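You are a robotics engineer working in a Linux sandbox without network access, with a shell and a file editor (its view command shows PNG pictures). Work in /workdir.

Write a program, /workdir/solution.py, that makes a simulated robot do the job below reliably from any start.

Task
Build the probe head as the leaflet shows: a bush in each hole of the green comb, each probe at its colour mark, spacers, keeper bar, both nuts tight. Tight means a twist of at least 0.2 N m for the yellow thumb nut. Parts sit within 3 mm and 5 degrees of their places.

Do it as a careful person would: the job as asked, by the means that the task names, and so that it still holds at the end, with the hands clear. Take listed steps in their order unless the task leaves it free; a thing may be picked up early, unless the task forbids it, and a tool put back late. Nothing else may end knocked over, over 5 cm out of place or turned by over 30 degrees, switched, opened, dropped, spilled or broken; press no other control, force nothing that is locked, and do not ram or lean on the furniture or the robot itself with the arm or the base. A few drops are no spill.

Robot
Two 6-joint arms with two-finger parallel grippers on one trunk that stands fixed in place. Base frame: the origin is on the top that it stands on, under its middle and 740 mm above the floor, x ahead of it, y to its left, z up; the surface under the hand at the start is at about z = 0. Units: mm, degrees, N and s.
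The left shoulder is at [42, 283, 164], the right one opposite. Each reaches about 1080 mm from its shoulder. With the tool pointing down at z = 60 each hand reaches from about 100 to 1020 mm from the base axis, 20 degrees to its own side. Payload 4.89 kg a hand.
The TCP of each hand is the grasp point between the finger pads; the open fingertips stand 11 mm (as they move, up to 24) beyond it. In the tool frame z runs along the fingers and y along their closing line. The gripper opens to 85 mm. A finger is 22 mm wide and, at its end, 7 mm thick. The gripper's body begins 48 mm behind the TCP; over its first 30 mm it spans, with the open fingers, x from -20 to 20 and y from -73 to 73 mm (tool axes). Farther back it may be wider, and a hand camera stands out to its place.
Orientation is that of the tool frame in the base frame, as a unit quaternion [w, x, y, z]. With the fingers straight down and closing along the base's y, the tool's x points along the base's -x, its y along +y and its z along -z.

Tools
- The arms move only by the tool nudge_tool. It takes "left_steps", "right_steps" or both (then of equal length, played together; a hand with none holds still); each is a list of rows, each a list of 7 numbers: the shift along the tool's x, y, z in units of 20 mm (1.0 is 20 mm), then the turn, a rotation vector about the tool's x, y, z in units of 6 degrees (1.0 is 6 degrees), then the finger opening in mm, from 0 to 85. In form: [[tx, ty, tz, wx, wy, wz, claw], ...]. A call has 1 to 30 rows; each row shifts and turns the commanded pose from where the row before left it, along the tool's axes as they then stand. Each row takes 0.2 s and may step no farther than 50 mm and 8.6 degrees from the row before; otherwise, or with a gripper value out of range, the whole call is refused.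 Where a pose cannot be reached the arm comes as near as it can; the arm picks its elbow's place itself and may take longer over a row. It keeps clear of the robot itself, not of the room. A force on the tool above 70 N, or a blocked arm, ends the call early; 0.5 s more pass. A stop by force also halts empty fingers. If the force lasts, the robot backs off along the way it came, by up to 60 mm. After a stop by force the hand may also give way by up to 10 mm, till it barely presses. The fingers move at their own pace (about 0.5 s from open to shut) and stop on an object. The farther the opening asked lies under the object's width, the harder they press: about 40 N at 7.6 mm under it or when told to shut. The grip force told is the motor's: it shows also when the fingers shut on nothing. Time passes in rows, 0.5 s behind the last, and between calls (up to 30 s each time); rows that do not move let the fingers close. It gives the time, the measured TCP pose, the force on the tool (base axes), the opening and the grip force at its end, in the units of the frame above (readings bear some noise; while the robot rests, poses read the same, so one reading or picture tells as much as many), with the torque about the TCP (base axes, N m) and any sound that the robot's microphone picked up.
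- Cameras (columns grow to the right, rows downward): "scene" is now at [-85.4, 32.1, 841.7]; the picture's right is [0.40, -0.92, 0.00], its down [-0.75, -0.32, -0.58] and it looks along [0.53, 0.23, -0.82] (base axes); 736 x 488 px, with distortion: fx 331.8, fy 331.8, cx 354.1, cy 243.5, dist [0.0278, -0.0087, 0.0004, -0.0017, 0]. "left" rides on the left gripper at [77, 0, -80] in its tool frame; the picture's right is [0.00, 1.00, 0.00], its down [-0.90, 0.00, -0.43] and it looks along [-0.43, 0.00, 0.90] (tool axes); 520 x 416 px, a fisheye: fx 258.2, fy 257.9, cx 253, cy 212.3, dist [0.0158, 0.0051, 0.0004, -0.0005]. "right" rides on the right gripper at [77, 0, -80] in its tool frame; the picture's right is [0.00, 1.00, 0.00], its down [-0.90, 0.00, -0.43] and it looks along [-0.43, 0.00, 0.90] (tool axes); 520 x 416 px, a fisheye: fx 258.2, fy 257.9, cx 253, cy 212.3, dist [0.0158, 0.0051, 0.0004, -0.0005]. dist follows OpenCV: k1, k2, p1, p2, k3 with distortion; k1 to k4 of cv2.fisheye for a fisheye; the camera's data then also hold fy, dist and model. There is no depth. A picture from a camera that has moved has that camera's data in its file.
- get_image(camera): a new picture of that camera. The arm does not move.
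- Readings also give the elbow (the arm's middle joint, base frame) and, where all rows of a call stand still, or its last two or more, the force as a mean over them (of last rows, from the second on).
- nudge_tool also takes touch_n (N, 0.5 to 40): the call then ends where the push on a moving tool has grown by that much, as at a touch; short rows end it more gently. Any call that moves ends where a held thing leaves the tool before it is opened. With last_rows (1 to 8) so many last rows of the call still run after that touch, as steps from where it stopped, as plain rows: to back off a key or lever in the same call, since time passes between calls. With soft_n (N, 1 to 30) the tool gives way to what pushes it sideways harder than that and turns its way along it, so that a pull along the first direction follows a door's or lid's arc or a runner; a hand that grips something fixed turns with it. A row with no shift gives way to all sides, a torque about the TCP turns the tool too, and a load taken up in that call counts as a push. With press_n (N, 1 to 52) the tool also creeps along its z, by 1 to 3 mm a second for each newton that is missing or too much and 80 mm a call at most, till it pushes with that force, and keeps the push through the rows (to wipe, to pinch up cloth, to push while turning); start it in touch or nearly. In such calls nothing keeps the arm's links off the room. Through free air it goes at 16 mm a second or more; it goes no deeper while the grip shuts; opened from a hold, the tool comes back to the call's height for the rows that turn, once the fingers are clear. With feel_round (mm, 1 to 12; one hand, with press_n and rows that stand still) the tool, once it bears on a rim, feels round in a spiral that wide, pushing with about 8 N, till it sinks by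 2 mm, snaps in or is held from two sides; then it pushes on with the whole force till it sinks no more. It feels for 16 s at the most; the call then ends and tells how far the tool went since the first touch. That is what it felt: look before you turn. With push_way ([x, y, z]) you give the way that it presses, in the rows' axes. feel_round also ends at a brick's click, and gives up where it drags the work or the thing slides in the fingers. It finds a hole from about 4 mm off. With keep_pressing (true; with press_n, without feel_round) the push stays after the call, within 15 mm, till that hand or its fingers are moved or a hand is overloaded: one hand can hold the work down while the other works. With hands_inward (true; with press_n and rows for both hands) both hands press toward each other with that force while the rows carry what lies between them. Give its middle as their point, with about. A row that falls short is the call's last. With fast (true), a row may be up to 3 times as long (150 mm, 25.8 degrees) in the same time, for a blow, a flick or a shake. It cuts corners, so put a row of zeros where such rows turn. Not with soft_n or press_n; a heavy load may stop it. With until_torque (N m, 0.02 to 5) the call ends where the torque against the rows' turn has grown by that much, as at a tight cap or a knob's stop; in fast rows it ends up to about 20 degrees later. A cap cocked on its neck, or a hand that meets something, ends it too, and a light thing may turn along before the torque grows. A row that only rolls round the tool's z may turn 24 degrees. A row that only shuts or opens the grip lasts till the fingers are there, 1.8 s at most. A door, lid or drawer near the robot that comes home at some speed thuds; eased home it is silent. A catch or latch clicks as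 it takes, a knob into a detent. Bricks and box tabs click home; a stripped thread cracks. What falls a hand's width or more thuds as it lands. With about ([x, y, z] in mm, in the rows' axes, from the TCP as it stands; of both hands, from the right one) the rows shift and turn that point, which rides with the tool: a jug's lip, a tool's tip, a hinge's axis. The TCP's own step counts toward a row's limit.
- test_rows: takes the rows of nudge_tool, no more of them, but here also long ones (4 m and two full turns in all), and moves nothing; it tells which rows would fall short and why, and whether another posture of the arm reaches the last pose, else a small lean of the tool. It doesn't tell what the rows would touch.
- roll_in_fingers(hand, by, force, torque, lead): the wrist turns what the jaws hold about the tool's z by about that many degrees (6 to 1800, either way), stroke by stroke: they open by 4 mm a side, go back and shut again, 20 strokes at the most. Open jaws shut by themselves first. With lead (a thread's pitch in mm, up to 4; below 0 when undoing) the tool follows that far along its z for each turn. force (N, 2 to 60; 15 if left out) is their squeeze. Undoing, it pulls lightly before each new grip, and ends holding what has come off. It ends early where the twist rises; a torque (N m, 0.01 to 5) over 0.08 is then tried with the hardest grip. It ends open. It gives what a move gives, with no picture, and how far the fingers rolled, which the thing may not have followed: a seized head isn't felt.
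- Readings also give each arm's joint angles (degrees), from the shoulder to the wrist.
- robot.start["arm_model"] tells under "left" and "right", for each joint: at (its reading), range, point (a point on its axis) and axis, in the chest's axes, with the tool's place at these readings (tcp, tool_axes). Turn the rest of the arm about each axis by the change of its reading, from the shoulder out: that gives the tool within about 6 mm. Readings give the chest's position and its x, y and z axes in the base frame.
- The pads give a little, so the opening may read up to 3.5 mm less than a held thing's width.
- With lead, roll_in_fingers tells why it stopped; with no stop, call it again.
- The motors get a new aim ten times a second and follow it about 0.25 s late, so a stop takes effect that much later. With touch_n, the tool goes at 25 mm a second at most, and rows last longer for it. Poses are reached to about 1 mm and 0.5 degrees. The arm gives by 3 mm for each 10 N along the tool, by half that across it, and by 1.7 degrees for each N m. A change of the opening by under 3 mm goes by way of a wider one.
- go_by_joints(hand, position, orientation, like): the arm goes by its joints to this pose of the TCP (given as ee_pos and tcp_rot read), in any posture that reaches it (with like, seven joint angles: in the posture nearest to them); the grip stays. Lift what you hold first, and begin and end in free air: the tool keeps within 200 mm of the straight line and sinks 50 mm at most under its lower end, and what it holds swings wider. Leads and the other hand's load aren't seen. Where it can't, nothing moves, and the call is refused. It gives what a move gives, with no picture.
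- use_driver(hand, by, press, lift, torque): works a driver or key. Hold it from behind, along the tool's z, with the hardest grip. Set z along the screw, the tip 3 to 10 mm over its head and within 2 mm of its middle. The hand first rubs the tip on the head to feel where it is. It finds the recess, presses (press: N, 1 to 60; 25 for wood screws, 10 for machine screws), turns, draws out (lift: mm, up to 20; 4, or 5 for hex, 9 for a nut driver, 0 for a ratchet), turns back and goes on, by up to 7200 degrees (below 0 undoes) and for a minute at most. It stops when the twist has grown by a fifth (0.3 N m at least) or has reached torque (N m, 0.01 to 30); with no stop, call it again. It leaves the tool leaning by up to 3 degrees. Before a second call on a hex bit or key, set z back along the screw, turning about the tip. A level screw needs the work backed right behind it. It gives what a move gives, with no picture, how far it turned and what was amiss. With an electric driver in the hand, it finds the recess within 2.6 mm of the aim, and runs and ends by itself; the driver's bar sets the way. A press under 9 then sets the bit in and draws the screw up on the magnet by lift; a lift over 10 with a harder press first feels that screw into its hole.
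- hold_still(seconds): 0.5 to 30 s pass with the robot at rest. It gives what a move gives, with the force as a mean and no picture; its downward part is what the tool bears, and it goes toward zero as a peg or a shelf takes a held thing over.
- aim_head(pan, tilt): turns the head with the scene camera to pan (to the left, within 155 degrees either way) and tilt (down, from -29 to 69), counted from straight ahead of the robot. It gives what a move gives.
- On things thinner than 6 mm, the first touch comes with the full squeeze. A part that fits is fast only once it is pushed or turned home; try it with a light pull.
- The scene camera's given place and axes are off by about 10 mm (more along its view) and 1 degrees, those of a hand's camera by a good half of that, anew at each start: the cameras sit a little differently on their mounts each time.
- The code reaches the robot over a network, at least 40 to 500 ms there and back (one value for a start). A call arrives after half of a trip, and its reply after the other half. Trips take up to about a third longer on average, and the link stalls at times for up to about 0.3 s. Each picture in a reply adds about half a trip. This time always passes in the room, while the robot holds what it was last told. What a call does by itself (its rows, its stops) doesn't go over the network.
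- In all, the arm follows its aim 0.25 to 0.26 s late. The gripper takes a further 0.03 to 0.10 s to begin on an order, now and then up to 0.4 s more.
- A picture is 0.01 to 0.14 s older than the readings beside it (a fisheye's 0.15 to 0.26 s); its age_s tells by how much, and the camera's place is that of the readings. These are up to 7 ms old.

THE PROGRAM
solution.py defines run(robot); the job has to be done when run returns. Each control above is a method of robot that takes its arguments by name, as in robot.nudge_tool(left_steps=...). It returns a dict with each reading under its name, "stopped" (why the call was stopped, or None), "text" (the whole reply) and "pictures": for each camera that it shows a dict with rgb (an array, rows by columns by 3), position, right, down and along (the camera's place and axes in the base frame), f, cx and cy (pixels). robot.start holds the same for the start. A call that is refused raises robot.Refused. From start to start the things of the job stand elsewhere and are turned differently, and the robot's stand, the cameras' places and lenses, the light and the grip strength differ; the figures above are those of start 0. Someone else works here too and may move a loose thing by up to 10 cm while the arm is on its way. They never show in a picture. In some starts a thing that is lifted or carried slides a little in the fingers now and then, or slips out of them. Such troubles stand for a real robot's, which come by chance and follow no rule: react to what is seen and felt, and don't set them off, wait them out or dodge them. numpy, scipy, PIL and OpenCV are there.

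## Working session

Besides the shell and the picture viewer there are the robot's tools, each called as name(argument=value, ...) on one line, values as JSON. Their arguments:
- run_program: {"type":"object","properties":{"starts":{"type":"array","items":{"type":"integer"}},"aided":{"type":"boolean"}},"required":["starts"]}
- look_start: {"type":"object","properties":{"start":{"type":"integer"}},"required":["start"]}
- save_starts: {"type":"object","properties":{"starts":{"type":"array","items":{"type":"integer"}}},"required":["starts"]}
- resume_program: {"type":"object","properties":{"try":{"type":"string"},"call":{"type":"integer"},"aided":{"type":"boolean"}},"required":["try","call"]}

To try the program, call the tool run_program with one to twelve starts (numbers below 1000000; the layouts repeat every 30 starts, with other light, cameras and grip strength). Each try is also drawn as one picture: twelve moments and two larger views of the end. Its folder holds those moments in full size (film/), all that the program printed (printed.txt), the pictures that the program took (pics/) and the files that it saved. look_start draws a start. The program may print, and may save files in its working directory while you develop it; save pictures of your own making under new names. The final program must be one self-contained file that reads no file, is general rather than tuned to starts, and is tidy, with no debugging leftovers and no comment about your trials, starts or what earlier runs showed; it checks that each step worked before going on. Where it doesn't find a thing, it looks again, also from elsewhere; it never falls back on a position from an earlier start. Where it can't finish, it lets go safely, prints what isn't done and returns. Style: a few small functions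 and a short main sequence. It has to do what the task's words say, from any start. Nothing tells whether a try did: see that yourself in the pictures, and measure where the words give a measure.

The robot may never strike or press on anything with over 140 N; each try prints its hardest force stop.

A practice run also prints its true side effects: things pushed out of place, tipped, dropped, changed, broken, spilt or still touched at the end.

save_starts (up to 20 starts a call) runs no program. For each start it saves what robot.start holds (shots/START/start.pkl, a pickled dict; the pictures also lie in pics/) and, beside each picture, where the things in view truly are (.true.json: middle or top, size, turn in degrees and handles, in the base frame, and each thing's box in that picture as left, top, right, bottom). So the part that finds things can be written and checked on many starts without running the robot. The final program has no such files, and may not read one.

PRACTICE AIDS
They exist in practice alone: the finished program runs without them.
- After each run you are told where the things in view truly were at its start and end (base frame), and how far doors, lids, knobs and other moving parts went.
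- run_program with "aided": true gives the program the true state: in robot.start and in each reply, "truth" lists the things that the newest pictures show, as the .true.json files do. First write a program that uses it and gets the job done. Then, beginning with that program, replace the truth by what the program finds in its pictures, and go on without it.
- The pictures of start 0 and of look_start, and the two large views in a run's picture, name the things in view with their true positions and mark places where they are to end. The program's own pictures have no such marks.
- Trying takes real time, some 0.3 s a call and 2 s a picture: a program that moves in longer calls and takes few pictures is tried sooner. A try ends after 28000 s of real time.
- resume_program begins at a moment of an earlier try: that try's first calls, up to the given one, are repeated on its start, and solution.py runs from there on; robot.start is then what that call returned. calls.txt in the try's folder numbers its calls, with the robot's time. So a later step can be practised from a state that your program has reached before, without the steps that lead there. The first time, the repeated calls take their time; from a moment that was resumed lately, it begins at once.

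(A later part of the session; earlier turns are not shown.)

```bash
cd /workdir/dev; wc -l p*.py tail.py; cat p1_geom.py p2_shapes.py
```

```text
   75 p1_geom.py
  222 p2_shapes.py
  297 p3_sight.py
  137 p4_arm.py
  224 p5_bench.py
  426 p6_job.py
   88 tail.py
 1469 total
"""Builds the probe head of the leaflet: bushes, probes, spacers, keeper bar and thumb nuts."""
import contextlib
import copy
import functools
import itertools

import cv2
import numpy as np
from scipy.ndimage import maximum_filter
from scipy.optimize import least_squares
from scipy.spatial.transform import Rotation

inv, norm = np.linalg.inv, np.linalg.norm


class GiveUp(Exception):
    """The job cannot be carried on."""


class Mishap(Exception):
    """A step went wrong; it may be tried again after a fresh look."""


# ---------------------------------------------------------------- frames (4 x 4; mm, degrees)

def frame(pos=(0, 0, 0), turn=(0, 0, 0)):
    pose = np.eye(4)
    pose[:3, :3] = Rotation.from_rotvec(np.radians(turn)).as_matrix()
    pose[:3, 3] = pos
    return pose


def flat(x, y, yaw=0, z=0):
    return frame((x, y, z), (0, 0, yaw))


def raised(pose, by):
    pose = pose.copy()
    pose[2, 3] += by
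    return pose


def apply(pose, points):
    return points @ np.swapaxes(pose[..., :3, :3], -1, -2) + pose[..., None, :3, 3]


def bearing(vector):
    return np.degrees(np.arctan2(vector[1], vector[0]))


def along(angle):
    return np.array([np.cos(np.radians(angle)), np.sin(np.radians(angle))])


def wrap(angle):
    return (angle + 180) % 360 - 180


def unit(vectors):
    return vectors / (norm(vectors, axis=-1, keepdims=True) + 1e-9)


def tool_pose(pos, yaw, pitch=0):
    """Fingers down, camera behind them as seen along yaw; pitch swings the fingers forward."""
    return frame(pos, (0, 0, yaw)) @ frame(turn=(0, 180 - pitch, 0))


def attitude(tool):
    yaw = bearing(tool[:3, 1]) - 90
    return yaw, bearing((-tool[2, 2], tool[:2, 2] @ along(yaw)))


def first(candidates, test, limit=None):
    return next(filter(test, itertools.islice(candidates, limit)), None)


# ---------------------------------------------------------------- shapes

def box(x, y, bottom, top, half_x, half_y):
    return x, y, bottom, top, half_x, half_y, 0


def rod(x, y, bottom, top, radius):
    return x, y, bottom, top, 0, 0, radius


def ring(x, y, z, radius):
    """Points on a level circle, each followed by its tangent."""
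    a = np.linspace(0, 2 * np.pi, int(8 + 1.4 * radius), endpoint=False)
    return np.c_[x + radius * np.cos(a), y + radius * np.sin(a), z + 0 * a, -np.sin(a), np.cos(a), 0 * a]


def border(x, y, z, half_x, half_y):
    """Points on a level rectangle, each followed by its tangent."""
    def spread(half):
        return np.linspace(-1, 1, int(2 * np.sqrt(half)) - 1)[:, None] * (half - 2.5)
    return np.vstack([[x, y + s * half_y, z, 1, 0, 0] + spread(half_x) * np.eye(6)[0] for s in (-1, 1)] +
                     [[x + s * half_x, y, z, 0, 1, 0] + spread(half_y) * np.eye(6)[1] for s in (-1, 1)])


class Shape:
    """Boxes and upright rods with holes and marks drawn on them, and more solids around them to keep clear of."""

    def __init__(self, solids, drawn=(), around=()):
        self.solids, self.bulk, self.drawn = np.array(solids, float), np.array([*solids, *around], float), drawn
        lines, flanks = list(drawn), [np.zeros((0, 4))]
        for x, y, bottom, top, half_x, half_y, radius in solids:
            if radius:
                lines += [ring(x, y, z, radius) for z in (bottom, top) if radius > 5]
                heights = np.linspace(bottom, top, int((top - bottom) / 3.5) + 3)[1:-1]
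                flanks += [[[x, y, z, side * radius] for z in heights for side in (-1, 1)]]
            else:
                lines.append(border(x, y, top, half_x, half_y))
        self.lines, self.flanks = np.vstack(lines), np.vstack(flanks)

    def plus(self, other, x, z):
        """This shape with another one standing on it, which takes up room and hides edges but adds none."""
        shape, added = copy.copy(self), other.solids + (x, 0, z, z, 0, 0, 0)
        shape.solids, shape.bulk = np.vstack([self.solids, added]), np.vstack([self.bulk, added])
        return shape

    def edges(self, eye):
        """The edge points that an eye sees, and their tangents (all in the shape's own frame)."""
        centre, radius = self.flanks[:, :2], self.flanks[:, 3:]
        toward = eye[:2] - centre
        lean = radius / np.maximum(norm(toward, axis=1, keepdims=True), np.abs(radius))
        rim = centre + radius * (lean * unit(toward) + np.sqrt(1 - lean ** 2) * unit(toward)[:, ::-1] * (-1, 1))
        flanks = np.c_[rim, self.flanks[:, 2], np.tile((0, 0, 1), (len(rim), 1))]
        edges = np.vstack([self.lines, flanks])
        edges = edges[~self.hides(edges[:, :3], eye)]
        return edges[:, :3], edges[:, 3:]

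    def hides(self, points, eye, swell=-0.25):
        """Whether the shape stands between each point and the eye."""
        x, y, bottom, top, half_x, half_y, radius = self.solids.T
        half = np.c_[half_x + radius, half_y + radius, (top - bottom) / 2] + swell
        start, way = points[:, None] - np.c_[x, y, (top + bottom) / 2], (eye - points)[:, None] + 1e-9
        ends = np.stack([(-half - start) / way, (half - start) / way])
        enter, leave = ends.min(0).max(-1).clip(0), ends.max(0).min(-1).clip(None, 1)
        nearest = np.clip(-(start * way)[..., :2].sum(-1) / (way[..., :2] ** 2).sum(-1), enter, leave)
        inside = norm((start + nearest[..., None] * way)[..., :2], axis=-1) < radius + swell
        return ((enter < leave) & (inside | (radius == 0))).any(1)

    def gap(self, points):
        """Distance of each point from the shape; below zero inside it."""
        x, y, bottom, top, half_x, half_y, radius = self.bulk.T
        dx, dy = np.abs(points[:, :1] - x) - half_x, np.abs(points[:, 1:2] - y) - half_y
        sideways = np.hypot(dx.clip(0), dy.clip(0)) + np.maximum(dx, dy).clip(None, 0) - radius
        return np.maximum(sideways, np.maximum(bottom - points[:, 2:], points[:, 2:] - top)).min(1)

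    @functools.cache
    def skin(self, step):
        """Points spread over the surface."""
        points = []
        for x, y, bottom, top, half_x, half_y, radius in self.solids:
            half = np.array([half_x + radius, half_y + radius, (top - bottom) / 2])
            grid = np.stack(np.meshgrid(*[np.linspace(-1, 1, int(2 * h / step) + 2) for h in half]), -1).reshape(-1, 3)
            grid = grid[np.abs(grid).max(1) == 1]
            if radius:
                grid[:, :2] = unit(grid[:, :2]) * np.abs(grid[:, :2]).max(1, keepdims=True)
            points.append(grid * half + (x, y, (top + bottom) / 2))
        return np.vstack(points)


class Gleaming(Shape):
    """A bright rod that lies with its -x side up: it shows a streak where it mirrors the light from above."""

    def edges(self, eye):
        points, tangents = super().edges(eye)
        _, _, bottom, top, _, _, radius = self.solids[0]
        mirror = bearing(unit(eye[:2]) + (-1, 0))
        streak = [(*radius * along(mirror + side), z) for side in (-16, 16) for z in np.linspace(bottom + 2, top - 2, 12)]
        return np.vstack([points, streak]), np.vstack([tangents, np.tile((0, 0, 1), (len(streak), 1))])


class Thing:
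    """A shape at a pose; the loose parts also have a kind."""

    def __init__(self, shape, pose, kind=None, score=0):
        self.shape, self.pose, self.kind, self.score = shape, pose, kind, score

    def at(self, pose, score=0):
        return Thing(self.shape, pose, self.kind, score)

    def gap(self, points):
        return self.shape.gap(apply(inv(self.pose), points))

    def skin(self, step):
        return apply(self.pose, self.shape.skin(step))

    def edges(self, eye):
        points, tangents = self.shape.edges((inv(self.pose) @ (*eye, 1))[:3])
        return apply(self.pose, points), tangents @ self.pose[:3, :3].T

    @property
    def middle(self):
        """The middle of its widest piece."""
        solids = self.shape.solids
        return (self.pose @ (0, 0, solids[solids[:, 5:].sum(1).argmax(), 2:4].mean(), 1))[:3]

    @property
    def is_upright(self):
        return self.pose[2, 2] > 0.999


def fingertip(opening):
    """How far the fingertips stand beyond the TCP."""
    return np.interp(opening, (35, 50, 60, 85), (24, 21, 19, 11))


def hand_shape(opening):
    """The gripper with its camera, in the tool frame."""
    tip, half = fingertip(opening), opening / 2
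    fingers = [part for side in (-1, 1) for part in (
        box(0, side * (half + 4), tip - 14, tip, 11, 4),
        box(0, side * (half + 7), tip - 38, tip - 14, 11, 7),
        box(0, side * (half + 16), tip - 56, tip - 38, 15, 16))]
    return Shape(fingers + [box(0, 0, -90, -48, 20, max(half + 32, 66)), rod(0, 0, -200, -70, 40),
                            box(69, 0, -110, -66, 31, 22), box(-48, 0, -130, -90, 10, 20)])


@functools.cache
def hand_skin(opening):
    return hand_shape(opening).skin(8)


HOLES, STUDS = (-90, -54, -18, 18, 54, 90), (-128, 128)
COMB_TOP, STUD_TOP, MARK_Y = 56, 98, -17.7
COMB = Shape([box(0, 0, 16, COMB_TOP, 146, 22), box(0, 0, 0, 16, 147.2, 49)] +
             [rod(x, 0, COMB_TOP, STUD_TOP, 4) for x in STUDS],
             [ring(x, 0, COMB_TOP, 8.2) for x in HOLES] + [border(x, MARK_Y, COMB_TOP, 7, 3.7) for x in HOLES] +
             [border(0, 0, 16, 146, 22)] + [ring(x, y, 16, 4.5) for x in (-136.5, 136.5) for y in (-38, 38)] +
             [ring(x, 0, z, 4) for x in STUDS for z in (COMB_TOP, STUD_TOP)],
             around=[box(0, 36, 16, 39, 97, 14)])
SOCKETS = [(x, y) for x in (-30, 30) for y in (-60, 0, 60)]
BAR_RESTS = [box(-100, y, 8, 18, 22, 7) for y in (-10, 90)]
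LEAD_TRAYS = [box(203, 0, 0, 5, 100, 450), box(224, 0, 5, 9, 100, 450)]
BUSH_RACK = Shape([box(0, 0, 8, 38, 55, 85), box(-40, 40, 0, 8, 100, 150)], [ring(x, y, 38, 8.5) for x, y in SOCKETS],
                  around=BAR_RESTS + LEAD_TRAYS)
LEAFLET = [box(171 + 0.58 * z, 52, z, z + 20, 80, 225) for z in range(0, 280, 20)]
BIN, WALLS = box(-30, -395, 0, 100, 165, 100), [box(430, 0, 0, 900, 100, 1500), box(0, -625, 0, 900, 1500, 100)]
PROBE_RACK = Shape([box(0, 0, 8, 54, 55, 85), box(-40, -40, 0, 8, 100, 150)], [ring(x, y, 54, 8.5) for x, y in SOCKETS],
                   around=[*LEAFLET, BIN, *WALLS])
SHOULDER = Shape([box(117, 0, 95, 232, 118, 66), rod(0, 0, 0, 232, 95)])


class Kind:
    """A sort of part, with z up its axis from the foot, which goes in first.

    It is gripped at the height grip. Its foot meets the comb at the height mouth and ends at the height seat.
    For some of its solids, paint gives two tints between which their colour lies."""

    def __init__(self, name, shape, grip, mouth, seat, paint):
        self.name, self.shape, self.grip, self.mouth, self.seat, self.paint = name, shape, grip, mouth, seat, paint
        self.length, widths = shape.solids[-1, 3], 2 * shape.solids[:, 5:].sum(1)
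        self.width, self.foot_width, self.shank = widths.max(), widths[0], shape.solids[widths.argmax(), 2]
        self.head = Shape(shape.solids[widths.argmax():], [line for line in shape.drawn if line[0, 2] > 0])
        self.least_score = 0.2 if {BRASS, YELLOW} & set(paint.values()) else 0.3

    def seated(self, pose):
        """The part as it shows with its shank in a hole."""
        return Thing(self.head, pose, self)

    def standing(self, floor):
        ways = [frame((0, 0, floor)), frame((0, 0, floor + self.length), (0, 180, 0))]
        return [Thing(self.shape, pose, self) for pose in ways[:2 if self.shank else 1] if self.length < 50]

    def lying(self, floor):
        radius = (self.foot_width if self.shank > self.length / 2 else self.width) / 2
        pose = frame((-self.length / 2, 0, floor + radius), (0, bearing((self.width / 2 - radius, self.shank or 1)), 0))
        shape = Gleaming(self.shape.solids, self.shape.drawn) if self is SPACER else self.shape
        return [Thing(shape, flat(0, 0, yaw) @ pose, self)
                for yaw in range(0, 360 if self.shank else 180, 12 if self.length < 50 else 6)]

    @property
    def rests(self):
        """The poses in which it can rest on the bench, the upright one first."""
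        return [np.eye(4)] if self is BAR else [part.pose for part in self.standing(0) + self.lying(0)[:1]]


def tube(bore, *solids):
    return Shape(solids, [ring(0, 0, z, bore) for z in (0, solids[-1][3])])


CREAM, STEEL = ((-0.03, -0.4, -0.9), (0.35, 0.06, 2)), ((-0.12, -0.13, -1.1), (0.2, 0.2, 1))
RED, BLACK = ((0.4, -0.4, -3), (2.5, 0.5, 0.3)), ((-0.2, -0.3, -3), (0.3, 0.4, -0.45))
YELLOW, BRASS = ((0, -2.5, -1), (0.6, -0.4, 2)), ((0, -1.5, -1.2), (0.5, -0.25, 1))
BUSH = Kind("bush", tube(5, rod(0, 0, 0, 28, 8), rod(0, 0, 28, 38, 12)), 33.5, COMB_TOP, 28, {1: CREAM})
PROBE = Shape([rod(0, 0, 0, 44, 4), rod(0, 0, 44, 58, 8.1), rod(0, 0, 58, 71, 3.2), rod(0, 0, 71, 79, 4)], [ring(0, 0, 0, 4)])
RED_PROBE = Kind("red probe", PROBE, 51, 66, 22, {1: RED, 3: BRASS})
BLACK_PROBE = Kind("black probe", PROBE, 51, 66, 22, {1: BLACK, 3: BRASS})
SPACER = Kind("spacer", tube(4.6, rod(0, 0, 0, 24, 9)), 17, STUD_TOP, COMB_TOP, {0: STEEL})
NUT = Kind("nut", tube(4.2, rod(0, 0, 0, 4, 9), rod(0, 0, 4, 16, 13.8)), 12, STUD_TOP, 88, {1: YELLOW})
BAR = Kind("keeper bar", Shape([box(0, 0, 0, 8, 142, 15)], [ring(x, 0, 8, 5.5) for x in HOLES] +
                               [ring(x, 0, 8, 4.5) for x in STUDS]), 5, STUD_TOP, 80, {})
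PLACES = {BUSH: HOLES, RED_PROBE: HOLES, BLACK_PROBE: HOLES, SPACER: STUDS, BAR: (0,), NUT: STUDS}
RACKED = {BUSH_RACK: (BUSH,), PROBE_RACK: (RED_PROBE, BLACK_PROBE)}
```

```bash
cd /workdir/dev; cat p3_sight.py
```

```text
# ---------------------------------------------------------------- sight

CAMERA = frame((77, 0, -80), (0, -25.5, 0)) @ frame(turn=(0, 0, 90))


def sample(image, pixels, method=cv2.INTER_LINEAR):
    """The image's values at these pixels; zero outside it."""
    count = pixels.size // 2
    grid = np.resize(pixels.astype(np.float32), (count // 256 + 1, 256, 2))
    values = cv2.remap(image, grid, None, method).reshape(-1, *image.shape[2:])
    return values[:count].reshape(*pixels.shape[:-1], *image.shape[2:])


def edge_field(image, noise=None):
    """For each pixel, how clearly a sharp edge runs through it and which way (as a doubled angle); and the noise."""
    smooth = cv2.GaussianBlur(image, None, 0.7)
    dx, dy = (cv2.Sobel(smooth, -1, *order, scale=1 / 8) for order in ((1, 0), (0, 1)))
    field = np.dstack([(dx * dx - dy * dy).sum(2), (2 * dx * dy).sum(2), (dx * dx + dy * dy).sum(2)])
    field = cv2.GaussianBlur(field, None, 0.6)
    slope = np.sqrt(field[..., 2]) + 1e-6
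    noise = noise or float(np.percentile(slope[20:250, 80:-80], 25))
    ridge = (slope - cv2.GaussianBlur(slope, None, 2)).clip(0)
    weight = 1.2 * ridge / (ridge + noise) / slope ** 2
    return cv2.GaussianBlur(field[..., :2] * weight[..., None], None, 0.8), noise


def doubled(normals):
    return np.c_[normals[:, 0] ** 2 - normals[:, 1] ** 2, 2 * normals[:, 0] * normals[:, 1]]


class View:
    """One picture of a hand's fisheye camera."""

    def __init__(self, picture, arm):
        axes = Rotation.from_matrix(np.transpose([picture[key] for key in ("right", "down", "along")]))
        self.arm, self.told = arm, frame(picture["position"], axes.as_rotvec(degrees=True))
        self.focal, self.centre = np.array([picture["f"], picture["fy"]]), np.array([picture["cx"], picture["cy"]])
        self.bend = [*picture["dist"][::-1], 1]
        self.image = np.log(picture["rgb"].astype(np.float32) + 20)
        self.field, self.noise = edge_field(self.image)
        self.fingers = Shape([*hand_shape(arm.width).solids[:6], box(0, 0, -90, -58, 20, 60)])
        self.mask()

    @property
    def tool(self):
        return raised(self.told, self.arm.level) @ inv(CAMERA)

    @property
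    def pose(self):
        return raised(self.told, self.arm.level) @ self.arm.mount

    def mask(self, *things):
        """Leaves out the picture's rim and what the fingers and these things cover."""
        height, width = self.image.shape[:2]
        pixels = np.stack(np.meshgrid(np.arange(1.5, width, 4), np.arange(1.5, height, 4)), -1)
        eye, shut = self.pose[:3, 3], norm(pixels - self.centre, axis=-1) > 1.06 * self.focal[0]
        for thing in (Thing(self.fingers, self.tool), *things):
            local = apply(inv(thing.pose), np.vstack([eye, eye + 400 * self.rays(pixels).reshape(-1, 3)]))
            shut |= thing.shape.hides(local[1:], local[0], swell=1).reshape(shut.shape)
        shut[[0, -1]] = shut[:, [0, -1]] = True
        self.open = cv2.resize((~shut).astype(np.float32), (width, height)).round()
        return self

    def project(self, points):
        local = apply(inv(self.pose), points)
        radius = np.hypot(local[..., 0], local[..., 1]) + 1e-9
        angle = np.arctan2(radius, local[..., 2])
        return local[..., :2] * (angle * np.polyval(self.bend, angle ** 2) / radius)[..., None] * self.focal + self.centre

    def rays(self, pixels):
        offset = (pixels - self.centre) / self.focal
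        angle = bent = norm(offset, axis=-1, keepdims=True)
        for _ in range(4):
            angle = bent / np.polyval(self.bend, angle ** 2)
        return np.concatenate([unit(offset) * np.sin(angle), np.cos(angle)], -1) @ self.pose[:3, :3].T

    def sees(self, point):
        return sample(self.open, self.project(point[None]))[0] == 1

    def outline(self, thing):
        """The thing's edge points as seen from here, their normals in the picture, and how broadside they show."""
        eye = self.pose[:3, 3]
        points, tangents = thing.edges(eye)
        broadside = norm(np.cross(tangents, unit(points - eye)), axis=1)
        return points, unit(self.project(points + tangents / 10) - self.project(points))[:, ::-1] * (-1, 1), broadside

    def agreement(self, thing, shifts):
        """For each shift of the thing: the sum of its edges' support, and how many of them are in sight."""
        points, normals, broadside = self.outline(thing)
        pixels = self.project(points + shifts[:, None])
        weight = sample(self.open, pixels) * broadside ** 2
        return ((sample(self.field, pixels) * doubled(normals)).sum(-1) * weight).sum(-1), weight.sum(-1)

    def misses(self, thing, reach):
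        """Edge points, their pixels per mm across the edge, and how far off the picture's edge lies."""
        points, normals, broadside = self.outline(thing)
        pixels, steps = self.project(points), np.arange(-reach - 1, reach + 1.1, 0.5)
        profile = sample(self.image, pixels[:, None] + normals[:, None] * steps[:, None], cv2.INTER_CUBIC)
        contrast, steps = norm(profile[:, 3:] - profile[:, :-3], axis=2), steps[1:-2] + 0.25
        peak = (contrast[:, 1:-1] >= contrast[:, :-2]) & (contrast[:, 1:-1] >= contrast[:, 2:])
        merit = peak * np.sqrt(contrast[:, 1:-1]) * np.exp(-(steps[1:-1] / reach) ** 2)
        best = merit.argmax(1) + 1
        a, b, c = (contrast[np.arange(len(best)), best + i] for i in (-1, 0, 1))
        miss = steps[best] + 0.25 * (a - c) / np.minimum(a - 2 * b + c, -1e-6)
        slope = np.stack([((self.project(points + e) - pixels) * normals).sum(1) for e in np.eye(3)], 1)
        good = peak.any(1) & (b > 5 * self.noise) & (broadside > 0.5) & (sample(self.open, pixels) == 1)
        return points[good], slope[good], miss[good]


def score(thing, views, shifts=np.zeros((1, 3))):
    """How well the pictures bear the thing out at each shift: near 1 if it is there, near 0 if not."""
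    support, count = np.sum([view.agreement(thing, shifts) for view in views], 0)
    return support / (count + 8)


def colour(points, views):
    """The colour at these points against the bench's: red and blue over green, and brightness (logarithms)."""
    values = [np.zeros((1, 3))]
    for view in views:
        pixels = view.project(points)
        values.append(sample(view.image, pixels)[sample(view.open, pixels) == 1] - view.arm.grey)
    red, green, blue = np.vstack(values).T
    return np.median([red - green, blue - green, green], axis=1)


def has_its_colours(part, views):
    for index, (low, high) in part.kind.paint.items():
        _, _, bottom, top, _, _, radius = part.kind.shape.solids[index]
        tint = colour(apply(part.pose, ring(0, 0, (bottom + top) / 2, 0.7 * radius)[:, :3]), views)
        if (tint < low).any() or (tint > high).any():
            return False
    return True


def effect(points, slope, axes):
    """How a small motion along and about these axes moves the edge points across their edges."""
    slope = slope @ axes[:3, :3]
    return np.c_[slope, np.radians(np.cross(apply(inv(axes), points), slope))]


def solve(effects, misses, give, gone, tolerance):
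    """The motion that best removes the misses, heedless of outliers and held back by the give."""
    step, stiffness = np.zeros(len(give)), 1 / (np.array(give, float) ** 2 + 1e-9)
    for _ in range(8):
        weighted = effects.T / (tolerance ** 2 + (misses - effects @ step) ** 2)
        step = np.linalg.solve(weighted @ effects + np.diag(stiffness), weighted @ misses - stiffness * gone)
    return step


def fit(thing, views, give, reaches=(4, 3, 2, 2), axes=np.eye(4)):
    """The thing, moved until its edges lie on those of the pictures; give tells how freely along and about the axes."""
    gone = np.zeros(6)
    for reach in reaches:
        axes = frame(thing.middle - axes[:3, 3]) @ axes
        points, slope, misses = map(np.concatenate, zip(*[view.misses(thing, reach) for view in views]))
        step = solve(effect(points, slope, axes), misses, give, gone, reach / 4)
        thing, gone = thing.at(axes @ frame(step[:3], step[3:]) @ inv(axes) @ thing.pose), gone + step
    return thing.at(thing.pose, score(thing, views)[0])


def square(span, step=1):
    """Level shifts on a grid."""
    grid = np.arange(-span, span + 0.1, step)
    return np.array([(x, y, 0) for x in grid for y in grid])


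def search(things, views, shifts):
    """The best of the things, each tried at all the shifts."""
    scores = np.array([score(thing, views, shifts) for thing in things])
    best, shift = np.unravel_index(scores.argmax(), scores.shape)
    return things[best].at(frame(shifts[shift]) @ things[best].pose, scores.max())


def follow(thing, views, give, shifts, turns=((0, 0, 0),), axes=np.eye(4)):
    """The thing fitted where it was, or, if that is clearly better, shifted and turned about the axes."""
    pivot = frame(thing.middle - axes[:3, 3]) @ axes
    turned = [thing.at(pivot @ frame(turn=turn) @ inv(pivot) @ thing.pose) for turn in turns]
    near, far = (fit(guess, views, give, (3, 2, 2), axes) for guess in (thing, search(turned, views, shifts)))
    return far if far.score > near.score + 0.05 else near


class Survey:
    """Several views laid over one another on level planes, to find things anywhere in an area."""

    def __init__(self, views, corner, far_corner, step=1.25):
        self.views, self.step, self.levels = views, step, {}
        self.grid = np.stack(np.meshgrid(*[np.arange(a, b, step) for a, b in zip(corner, far_corner)]), -1)

    def level(self, z):
        """The views' mean edge field on the plane at this height."""
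        if z not in self.levels:
            points = np.dstack([self.grid, np.full(self.grid.shape[:2], z)])
            total, weights = 0, 0.2
            for view in self.views:
                pixels = view.project(points).astype(np.float32)
                steepness = unit(view.pose[:3, 3] - points)[..., 2:].astype(np.float32)
                weight = cv2.remap(view.open, pixels, None, cv2.INTER_LINEAR)[..., None] * steepness.clip(0) ** 3
                field, _ = edge_field(cv2.remap(view.image, pixels, None, cv2.INTER_LINEAR), view.noise)
                total, weights = total + field * weight, weights + weight
            self.levels[z] = cv2.split(total / weights)
        return self.levels[z]

    def match(self, thing):
        """How well the thing's outline from above fits, lengthwise and crosswise, at each place of the area."""
        points, tangents = thing.edges(np.array([0, 0, 1e5]))
        level = np.percentile(points[np.abs(tangents[:, 2]) < 0.1, 2], 65)
        keep = (np.abs(points[:, 2] - level) < 12) & (np.abs(tangents[:, 2]) < 0.7)
        crosswise, product = np.abs(tangents @ thing.pose[:3, 1]) > 0.7, 1
        for group in (keep & crosswise, keep & ~crosswise):
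            cells = (points[group, :2] / self.step).round().astype(int)
            half = np.abs(cells).max()
            kernel = np.zeros((2 * half + 1, 2 * half + 1, 2), np.float32)
            np.add.at(kernel, (cells[:, 1] + half, cells[:, 0] + half), -doubled(unit(tangents[group, :2])) / len(cells))
            product = product * sum(cv2.filter2D(field, -1, part, borderType=cv2.BORDER_CONSTANT)
                                    for field, part in zip(self.level(4 * round(level / 4)), cv2.split(kernel))).clip(0.06)
        return np.sqrt(product)

    def peaks(self, things, count):
        """The likeliest places for the things (given at the origin, each turned a little more than the last)."""
        matches = np.array([self.match(thing) for thing in things])
        tops = np.argwhere((matches > 0.12) & (matches == maximum_filter(matches, (5, 9, 9), mode="wrap")))
        return [things[i].at(flat(*self.grid[row, column]) @ things[i].pose)
                for i, row, column in tops[np.argsort(-matches[tuple(tops.T)])[:count]]]


LEVEL = (10, 10, 0, 0, 0, 10)


def find_flat(thing, views, area):
    """Finds a large thing that lies level, given at the origin at its height."""
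    guesses = Survey(views, *area, 3).peaks([thing.at(flat(0, 0, yaw) @ thing.pose) for yaw in range(0, 180, 3)], 6)
    best = max((fit(guess.at(guess.pose @ flat(0, 0, yaw)), views, (10, 10, 6, 1, 1, 10), (5, 4, 3, 2, 2))
                for guess in guesses for yaw in (0, 180)), key=lambda guess: guess.score, default=thing)
    if best.score > 0.45:
        return fit(best.at(flat(*best.pose[:2, 3], bearing(best.pose[:2, 0]), thing.pose[2, 3])), views, LEVEL)


def rests_on(part, fixtures, floor):
    """Whether the part could lie there: beside or on the fixtures, not in or under them."""
    skin, above = part.skin(5), part.middle + np.outer(range(0, 25, 5), (0, 0, 1))
    gap = min(fixture.gap(skin).min() for fixture in fixtures)
    return gap > -4.2 and (floor == 0 or gap < 3) and all(fixture.gap(above).min() > 3 for fixture in fixtures)


def stands_apart(part, others):
    return all(min(other.gap(part.middle[None])[0], part.gap(other.middle[None])[0]) > 3 for other in others)


def fit_loose(part, views, shifts=square(1)):
    """A loose part fitted to the views, in those ways in which it can have shifted and turned where it rests."""
    axis = part.pose[:3, 2]
    if part.kind is BAR:
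        return follow(part, views, (3, 3, 2, 2, 2, 3), shifts, [(0, 0, yaw) for yaw in (-2, 0, 2)])
    if abs(axis[2]) > 0.9:
        return follow(part, views, (3, 3, 0.3, 0, 0, 0), shifts)
    turns = [(0, tilt, yaw) for tilt in (-12, 0, 12) for yaw in range(-10, 11, 5)]
    return follow(part, views, (3, 3, 0.2, 0, 2, 8), shifts, turns, flat(0, 0, bearing(axis)))


def find_parts(survey, seated, kinds, fixtures, floors):
    """The round parts in the survey's area, best seen first: the seated ones that are there, and loose ones of the kinds."""
    def views_of(guess):
        return [view for view in survey.views if view.sees(guess.middle)]

    def is_likely(guess):
        views = views_of(guess)
        return views and has_its_colours(guess, views) and score(guess, views)[0] > 0.12

    guesses, parts = list(filter(is_likely, seated)), []
    for kind, floor in itertools.product(set(kinds) - {BAR}, floors):
        for ways in filter(None, (kind.standing(floor), kind.lying(floor))):
            peaks = (guess for guess in survey.peaks(ways, 300) if rests_on(guess, fixtures, floor))
            guesses += itertools.islice(filter(is_likely, peaks), 12)
    for part in sorted((fit_loose(guess, views_of(guess)) for guess in guesses), key=lambda part: -part.score):
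        if part.score > part.kind.least_score and stands_apart(part, parts):
            parts.append(part)
    return parts


def calibrate(arm, comb, views):
    """Works out how the camera sits on the hand from views of the comb; gives the comb, or None if they don't agree."""
    seen, guesses = [], [comb.at(comb.pose @ flat(0, 0, yaw, z)) for yaw in (-4, -2, 0, 2, 4) for z in (-6, 0, 6)]
    for view in views:
        own = fit(search(guesses, [view], square(24, 1.5)), [view], (8, 8, 8, 2, 2, 3), (5, 4, 3, 2, 2))
        points = view.misses(own, 2)[0]
        if own.score > 0.4:
            seen.append((view, apply(inv(own.pose), points), view.project(points)))

    def errors(x):
        arm.mount, arm.level = frame(x[:3], x[3:6]), x[6]
        return np.concatenate([(view.project(apply(comb.pose @ flat(*x[7:]), points)) - pixels).ravel()
                               for view, points, pixels in seen] + [x[:7] / (5, 5, 5, 1, 1, 1, 1)])

    x = least_squares(errors, np.zeros(10), loss="cauchy", f_scale=0.7).x
    if len(seen) >= 4 and np.median(np.abs(errors(x))) < 0.4:
        return fit(comb.at(comb.pose @ flat(*x[7:])), [view.mask() for view in views], LEVEL, (2, 2))
```

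```bash
cd /workdir/dev; cat p4_arm.py p5_bench.py
```

```text
# ---------------------------------------------------------------- arms

TRAVEL_HEIGHT = 185
SHOULDER_HEIGHT, UPPER_ARM, FOREARM = 164, 425, 392


class Arm:
    """Moves one hand from its measured pose along arcs round its own base."""

    def __init__(self, robot, name):
        self.robot, self.name, self.side = robot, name, 1 if name == "left" else -1
        self.base = np.array(robot.start["arm_model"][name]["point"][0][:2], float)
        self.mount, self.level, self.grey = np.eye(4), 0, None
        self.opening, self.held, self.parked = 85, None, False
        self.read(robot.start)

    def read(self, reply):
        w, x, y, z = reply[self.name + "_tcp_rot"]
        turn = Rotation.from_quat((x, y, z, w)).as_rotvec(degrees=True)
        self.pose = raised(frame(reply[self.name + "_ee_pos"], turn), self.level)
        self.width, self.load = reply[self.name + "_grip_width"], -reply[self.name + "_force"][2]
        if self.held and self.width < 3:
            name, self.held = self.held.kind.name, None
            raise Mishap(f"the {name} slipped out of the fingers")
        return reply

    @property
    def foot(self):
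        """Height of the held part's foot."""
        return (self.pose @ self.held.pose)[2, 3]

    def reach(self, point):
        return norm(point[..., :2] - self.base, axis=-1)

    def heading(self, point):
        """Direction of the arm's plane when its wrist is over this point."""
        return bearing(point[:2] - self.base) + self.side * np.degrees(np.arcsin(min(1, 134 / self.reach(point))))

    def joints(self, tool):
        """The middles of the wrist's three housings and of the elbow, and the angle of the last joint."""
        centre = tool[:3, 3] - 242 * tool[:3, 2]
        ahead, across = (np.append(along(self.heading(centre) + turn), 0) for turn in (0, 90))
        out = unit(np.cross(tool[:3, 2], across))
        knuckle, shoulder = centre - 100 * out, np.append(self.base, SHOULDER_HEIGHT)
        span = (knuckle - shoulder) @ ahead, (knuckle - shoulder)[2]
        bend = np.arccos(np.clip((UPPER_ARM ** 2 + norm(span) ** 2 - FOREARM ** 2) / (2 * UPPER_ARM * norm(span)), -1, 1))
        elbow = shoulder + UPPER_ARM * along(bearing(span) + np.degrees(bend)) @ (ahead, (0, 0, 1))
        return np.array([centre, knuckle, knuckle + self.side * 127 * across, elbow]), bearing(-out @ tool[:3, :2])

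    def shoulder(self, tool):
        return Thing(SHOULDER, flat(*self.base, self.heading(self.joints(tool)[0][0]) - 90 * self.side))

    def effort(self, tool):
        """How awkward the pose is for the arm; infinite if it is plainly beyond it."""
        housings, roll = self.joints(tool)
        radius = self.reach(housings[0])
        if abs(roll) > 165 or not 225 < radius < 940:
            return np.inf
        return abs(attitude(tool)[1]) + abs(roll) / 10 + max(0, 270 - radius, radius - 860) / 3

    def leg(self, start, end, radii):
        """Stops from start to end: up, across at a distance from the base that lies between the radii, and down."""
        def way_up(pose):
            lifted = raised(pose, min(60, height - pose[2, 3]))
            shifted = frame((*unit(pose[:2, 3] - self.base) * (np.clip(self.reach(pose[:3, 3]), *radii)
                                                               - self.reach(pose[:3, 3])), 0)) @ lifted
            return [lifted, shifted, raised(shifted, height - shifted[2, 3])]

        height = max(TRAVEL_HEIGHT, start[2, 3], end[2, 3])
        return [*way_up(start), *way_up(end)[::-1], end]

    def path(self, stops, pace=45):
        """Poses, one for each row, that lead from stop to stop without winding the wrist past its end."""
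        def polar(tool):
            yaw, pitch = attitude(tool)
            heading = self.heading(self.joints(tool)[0][0])
            return np.array([self.reach(tool[:3, 3]), bearing(tool[:2, 3] - self.base), tool[2, 3],
                             heading + wrap(yaw - heading), pitch])

        poses = [stops[0]]
        for a, b in itertools.pairwise(map(polar, stops)):
            length = norm(((b - a)[0], np.radians((b - a)[1]) * max(a[0], b[0]), (b - a)[2]))
            count = int(max(length / pace, norm((b - a)[3:]) / 7.5) + 0.999)
            for radius, angle, z, yaw, pitch in np.linspace(a, b, count + 1)[1:]:
                poses.append(tool_pose((*(self.base + radius * along(angle)), z), yaw, pitch))
        return poses

    def rows(self, poses):
        steps = [inv(a) @ b for a, b in itertools.pairwise(poses)]
        return [np.r_[s[:3, 3] / 20, Rotation.from_matrix(s[:3, :3]).as_rotvec(degrees=True) / 6,
                      self.opening].tolist() for s in steps]

    def rest(self, count):
        return [[0, 0, 0, 0, 0, 0, self.opening]] * count

    def can_follow(self, poses):
        poses = [poses[i] for i in np.unique(np.linspace(0, len(poses) - 1, 31).round().astype(int))]
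        return "fall short" not in self.robot.test_rows(**{self.name + "_steps": self.rows(poses)})["text"]

    def play(self, rows, **options):
        """Runs the rows; tells whether they all ran in full."""
        self.parked = False
        for index in range(0, len(rows), 30):
            reply = self.read(self.robot.nudge_tool(**{self.name + "_steps": rows[index:index + 30]}, **options))
            if reply["stopped"] or "out of reach" in reply["text"]:
                return False
        return True

    def move(self, *targets, pace=None):
        pace = pace or (25 if self.held else 45)
        if not self.play(self.rows(self.path([self.pose, *targets], pace)) + self.rest(2)):
            raise Mishap(f"the {self.name} hand was stopped on its way")

    def feel(self, target, pace, force=4):
        """Moves gently; tells whether it got there without a touch."""
        return self.play(self.rows(self.path([self.pose, target], pace)) + self.rest(1), touch_n=force)

    def lower(self, height, pace, force):
        """Brings the held part's foot down to this height; tells whether it got there without a touch."""
        return self.foot < height or self.feel(raised(self.pose, height - self.foot), pace, force)

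    def feel_round(self):
        """Searches for the hole that the held part has just missed; tells whether it was felt."""
        reply = self.read(self.robot.nudge_tool(**{self.name + "_steps": self.rest(5)}, press_n=7, feel_round=4,
                                                push_way=(-self.pose[2, :3]).tolist()))
        return "sank" in (reply["stopped"] or "")

    def grip(self, opening):
        self.opening = min(85.0, opening)
        self.held = None if opening else self.held
        self.play(self.rest(1))

    def look(self):
        view = View(self.robot.get_image(camera=self.name)["pictures"][self.name], self)
        self.pose = view.tool
        return view

# ---------------------------------------------------------------- the bench, and ways to hold its parts

WITHIN_REACH = ((0, -480), (520, 480))
SIDES = {"left": ((-150, 330), (150, 790)), "right": ((-340, -230), (80, 190))}
WIDER_SIDES = {"left": ((-380, 180), (150, 850)), "right": ((-380, -300), (90, 420))}
WHOLE_BENCH = ((-380, -300), (150, 850))
FLOORS = (0, 8, 16, 26, 38, 55)
ROOM = 13


def inside(point, area):
    return (point[:2] > area[0]).all() and (point[:2] < area[1]).all()


def camera_over(arm, point, height, turn=0):
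    """Tool poses that put the camera straight over the point."""
    heading = arm.heading(point) + turn
    tools = [tool_pose((*point[:2], height), heading + yaw, pitch) @ frame(-CAMERA[:3, 3])
             for yaw in (0, 40, -40, 80, -80) for pitch in (-7, -30)]
    return sorted(tools, key=lambda tool: arm.effort(tool) + abs(wrap(attitude(tool)[0] - heading)) / 3)


def pinch(pitch, depth, width=0, inward=11):
    """The point of the pads (tool frame) that is depth above the fingers' lowest corner and well inside them."""
    sin, cos = abs(np.sin(np.radians(pitch))), np.cos(np.radians(pitch))
    inward = min(inward, depth / (2 * sin + 1e-9))
    return np.array([np.sign(pitch) * (11 - inward), 0, fingertip(width) - (depth - inward * sin) / cos])


class Grasp:
    """A way to hold a part: the fingers close level on a point of it, which lies at the pinch of the pads."""

    def __init__(self, part, point, width, yaw, pitch, pinch, room=ROOM, cost=0):
        self.part, self.width, self.opening, self.cost = part, width, min(85, width + room), cost
        self.tool = tool_pose((part.pose @ (*point, 1))[:3], yaw, pitch) @ frame(-pinch)

    def follow(self, part):
        self.part, self.tool = part, part.pose @ inv(self.part.pose) @ self.tool

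    def held(self, tool):
        """The part in the tool frame, once the fingers have closed on it at this pose."""
        pose = inv(tool) @ self.part.pose
        if abs(pose[1, 2]) < 0.5:
            pose = frame(pose[:3, 3] * (1, 0, 1), (0, bearing((pose[2, 2], pose[0, 2])), 0))
        return Thing(self.part.kind.shape, pose, self.part.kind)


def yaws_across(part):
    """The yaws at which the fingers close square to a round part's axis."""
    axis = part.pose[:3, 2]
    return [yaw for yaw in bearing(axis) + np.arange(0, 360, 15) if abs(axis[:2] @ along(yaw + 90)) < 0.1]


def firm_grasps(part):
    """Grasps that keep the part true and its foot free."""
    kind, upward, pitches = part.kind, part.pose[2, 2], range(-60, 41, 10)
    if kind is BAR:
        return [Grasp(part, (x, 0, kind.grip), kind.width, bearing(part.pose[:, 0]) + turn, pitch, pinch(pitch, 3.4),
                      cost=0.7 * abs(x)) for x in (0, -36, 36, -72, 72) for turn in (0, 180) for pitch in range(-30, 31, 10)]
    if upward < -0.7 and kind.shank:
        width, turned = (kind.width, 0) if kind is NUT else (kind.foot_width, 90)
        return [Grasp(part, (0, 0, 8), width, yaw, pitch, pinch(pitch - turned, 6))
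                for yaw in yaws_across(part) for pitch in (30, 40)]
    ends = [part] if kind.shank or upward > 0.7 else [part, part.at(part.pose @ frame((0, 0, kind.length), (0, 180, 0)))]
    depth = min(7, kind.grip - kind.shank - 2 if upward > 0.7 else kind.width / 2 - 3)
    return [Grasp(end, (0, 0, kind.grip), kind.width, yaw, pitch, pinch(pitch, depth))
            for end in ends for yaw in yaws_across(part) for pitch in pitches]


def tight_grasps(part):
    """Grasps that only serve to get a part out of a tight spot: shallow, off the pads' middle, or from end to end."""
    kind, axis = part.kind, part.pose[:3, 2]
    if kind is BAR:
        holds = [((x, 0, 6), kind.width, bearing(part.pose[:, 0]) + np.array([0, 180])) for x in range(-108, 109, 36)]
    elif axis[2] < -0.7 and kind.shank > 9:
        holds = [((0, 0, 6), kind.foot_width, yaws_across(part))]
    else:
        holds = [((0, 0, kind.grip), kind.width, yaws_across(part))]
    if kind is not BAR and abs(axis[2]) < 0.4:
        holds.append(((0, 0, kind.length / 2), kind.length, bearing(axis) + np.array([90, -90])))
    return [Grasp(part, point, width, yaw, pitch, pinch(pitch, depth, width, inward),
                  ROOM if width > kind.width else 8, 0.3 * abs(point[0]) - 12 * depth - 2 * inward)
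            for point, width, yaws in holds for yaw in yaws for pitch in (-45, -30, -15, -2, 2, 15, 30)
            for depth in (5.5, 4, 2.5) for inward in (11, 5)]


class Bench:
    """What has been seen on the bench."""

    def __init__(self):
        self.comb, self.racks, self.parts, self.tried_tools = None, {}, [], []

    @property
    def things(self):
        return [thing for thing in (self.comb, *self.racks.values(), *self.parts) if thing]

    def area(self, corners):
        """An area given from the probe rack, as far as it lies in front of the robot."""
        return np.maximum(self.racks[PROBE_RACK].pose[:2, 3] + corners, (0, -np.inf))

    def area_round(self, spot):
        corner, far_corner = self.area(WHOLE_BENCH)
        return np.clip(spot[:2], corner + (190, 170), far_corner - (190, 170)) + ((-190, -170), (190, 170))

    def is_clear(self, arm, tool, opening, held=None):
        """Whether hand, wrist, elbow and shoulder keep off everything at this pose."""
        hand, housings = apply(raised(tool, 2), hand_skin(round(opening))), arm.joints(tool)[0]
        if hand[:, 2].min() < 3.4 or housings[:, 2].min() < 70:
            return False
        low = hand[hand[:, 2] < 110]
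        for thing in self.things:
            points = hand if thing.shape is PROBE_RACK else low
            if thing.gap(points).min(initial=99) < 3.4 or thing.gap(housings).min() < 64:
                return False
        shoulder, studs = arm.shoulder(tool), self.comb and apply(self.comb.pose, np.array([(x, 0, 160) for x in STUDS]))
        if self.comb and shoulder.gap(studs).min() < min(10, arm.shoulder(arm.pose).gap(studs).min() - 2):
            return False
        return not held or shoulder.gap(apply(tool, held.skin(20))).min() > 10

    def is_free(self, arm, stops, opening, held):
        """Whether the way through the stops is clear, once it has left the spot where it starts."""
        def is_blocked(tool):
            return not self.is_clear(arm, tool, opening, held) or bool(held) and any(
                thing.gap(apply(tool, held.skin(20))).min() < 5 for thing in self.things)

        onward = itertools.dropwhile(is_blocked, arm.path(stops))
        return next(onward, None) is not None and not any(map(is_blocked, onward))

    def route(self, arm, stops, opening=85, held=None):
        """Targets that take the arm to each stop in turn, to the last one with the held part; None if there is no way."""
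        targets = [arm.pose]
        for stop in stops:
            legs = (arm.leg(targets[-1], stop, radii) for radii in ((0, 999), (0, 480), (440, 999), (440, 440), (0, 360)))
            leg = first(legs, lambda leg: self.is_free(arm, leg[:-1], opening, held if stop is stops[-1] else None))
            if leg is None:
                return None
            targets += leg
        return targets[1:] if arm.can_follow(arm.path(targets)) else None

    def route_to_any(self, arm, tools, opening=85, held=None):
        """The route to the first of the poses that the arm can get to, or None."""
        return first((self.route(arm, [tool], opening, held) for tool in tools
                      if arm.effort(tool) < np.inf and self.is_clear(arm, tool, opening, held)), bool)

    def placings(self, arm, held, goal, opening, seating):
        """Clear tool poses that bring the held part to the goal, turned any way round, best first."""
        def cost(way):
            tool, turn = way
            lie = (tool @ held.pose)[:2, 2] @ along(arm.heading(goal[:3, 3]))
            return arm.effort(tool) + 40 * seating * abs(along(turn)[1]) + 25 * lie

        goal = min(goal, goal @ flat(0, 0, 180), key=lambda pose: (pose @ inv(held.pose))[2, 2])
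        turns = (0, 180) if held.kind is BAR else range(0, 360, 15)
        tools = [(frame(goal[:3, 3]) @ flat(0, 0, turn) @ frame(-goal[:3, 3]) @ goal @ inv(held.pose), turn) for turn in turns]
        low, high = (-70, 45) if not seating else (-3, 3) if held.kind is NUT else (-70, 25)
        for tool, _ in sorted(tools, key=cost):
            if tool[2, 2] < 0 and abs(tool[2, 1]) < 0.4 and low < attitude(tool)[1] < high and arm.effort(tool) < np.inf:
                short = goal[2, 3] + seating * held.kind.shank + 2 - apply(tool, hand_skin(round(opening)))[:, 2].min()
                if self.is_clear(arm, raised(tool, np.clip(short, 0, 10 if seating else 5)), opening, held):
                    yield tool

    def carrying_grasp(self, arm, grasps, goals, seating):
        """The easiest of the grasps by which the arm can take the part to one of the goals, and that goal; or None."""
        def cost(grasp):
            tries = sum(norm((grasp.tool - tool)[:3] / (1, 1, 1, 20)) < 0.5 for tool in self.tried_tools)
            return arm.effort(grasp.tool) + grasp.cost + 25 * tries

        tests = 0
        for grasp in sorted(grasps, key=cost):
            if tests > 30 or arm.effort(grasp.tool) == np.inf:
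                return None
            if self.is_clear(arm, grasp.tool, grasp.opening):
                held = grasp.held(grasp.tool)
                ways = ((goal, tool) for goal in goals
                        for tool in itertools.islice(self.placings(arm, held, goal, grasp.opening, seating), 2))
                for goal, tool in itertools.islice(ways, 3):
                    tests += 1
                    if self.route(arm, [grasp.tool, tool], grasp.opening, held):
                        return grasp, goal

    def plan(self, arm, part, seat):
        """A grasp and where to take the part with it: to its seat, or else to an open place, more upright if that can be."""
        grasps, rests = firm_grasps(part), part.kind.rests
        as_it_is = min(rests, key=lambda rest: abs(rest[2, 2] - part.pose[2, 2]))
        plan = self.carrying_grasp(arm, grasps, [seat], True)
        for rest in [rest for rest in rests if 0.5 < rest[2, 2] - as_it_is[2, 2] < 1.5] + [as_it_is]:
            plan = plan or self.carrying_grasp(arm, grasps, self.open_places(arm, part, rest), False)
        return plan or self.carrying_grasp(arm, tight_grasps(part), self.open_places(arm, part, as_it_is), False)

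    def open_places(self, arm, part, rest):
        """A few poses on the open bench for a part that is to rest in this way."""
        def room(points):
            return np.min([thing.gap(points) for thing in self.things], axis=0)

        spots = np.array([(x, y, 4) for x in range(110, 470, 20) for y in range(-400, 720, 20)], float)
        spots = spots[np.abs(arm.reach(spots) - 470) < 170]
        spots = spots[np.argsort(norm(spots - part.middle, axis=1) - 3 * room(spots).clip(None, 90))[:90:3]]
        poses = (flat(x, y, yaw) @ rest for x, y, _ in spots for yaw in range(0, 180, 30 if part.kind is BAR else 180))
        return list(itertools.islice((pose for pose in poses if room(apply(pose, part.kind.shape.skin(15))).min() > 15), 6))

    def suits(self, pose, left, right, slack=0):
        """Whether both arms can work on a comb at this pose."""
        line = apply(pose, np.array([(x, 0, 0) for x in STUDS + HOLES]))
        return min(left.reach(line[:2]).min() - 250, left.reach(line[2:]).min() - 275, line[:, 0].min() - 90,
                   right.reach(line).min() - 280, 870 - right.reach(line).max()) > -slack

    def comb_places(self, left, right):
        """Poses that suit both arms and that the comb can be carried to, nearest first."""
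        skin, start = COMB.skin(15), self.comb.pose
        moves = np.array(list(itertools.product(range(-160, 161, 10), range(-160, 161, 10), range(-60, 61, 10))))

        def moved(move):
            return flat(*move[:2]) @ start @ flat(0, 0, move[2])

        def gap(pose, things):
            return min((thing.gap(apply(pose, skin)).min() for thing in things), default=99)

        for elbow_room in (35, 15):
            for move in moves[np.argsort(norm(moves[:, :2], axis=1) + 1.5 * np.abs(moves[:, 2]))]:
                if (self.suits(moved(move), left, right, -5) and gap(moved(move), self.racks.values()) > 12
                        and gap(moved(move), self.parts) > elbow_room
                        and all(gap(raised(moved(move * share), 12), self.things[1:]) > 3 for share in (0.25, 0.5, 0.75))):
                    yield moved(move)
```

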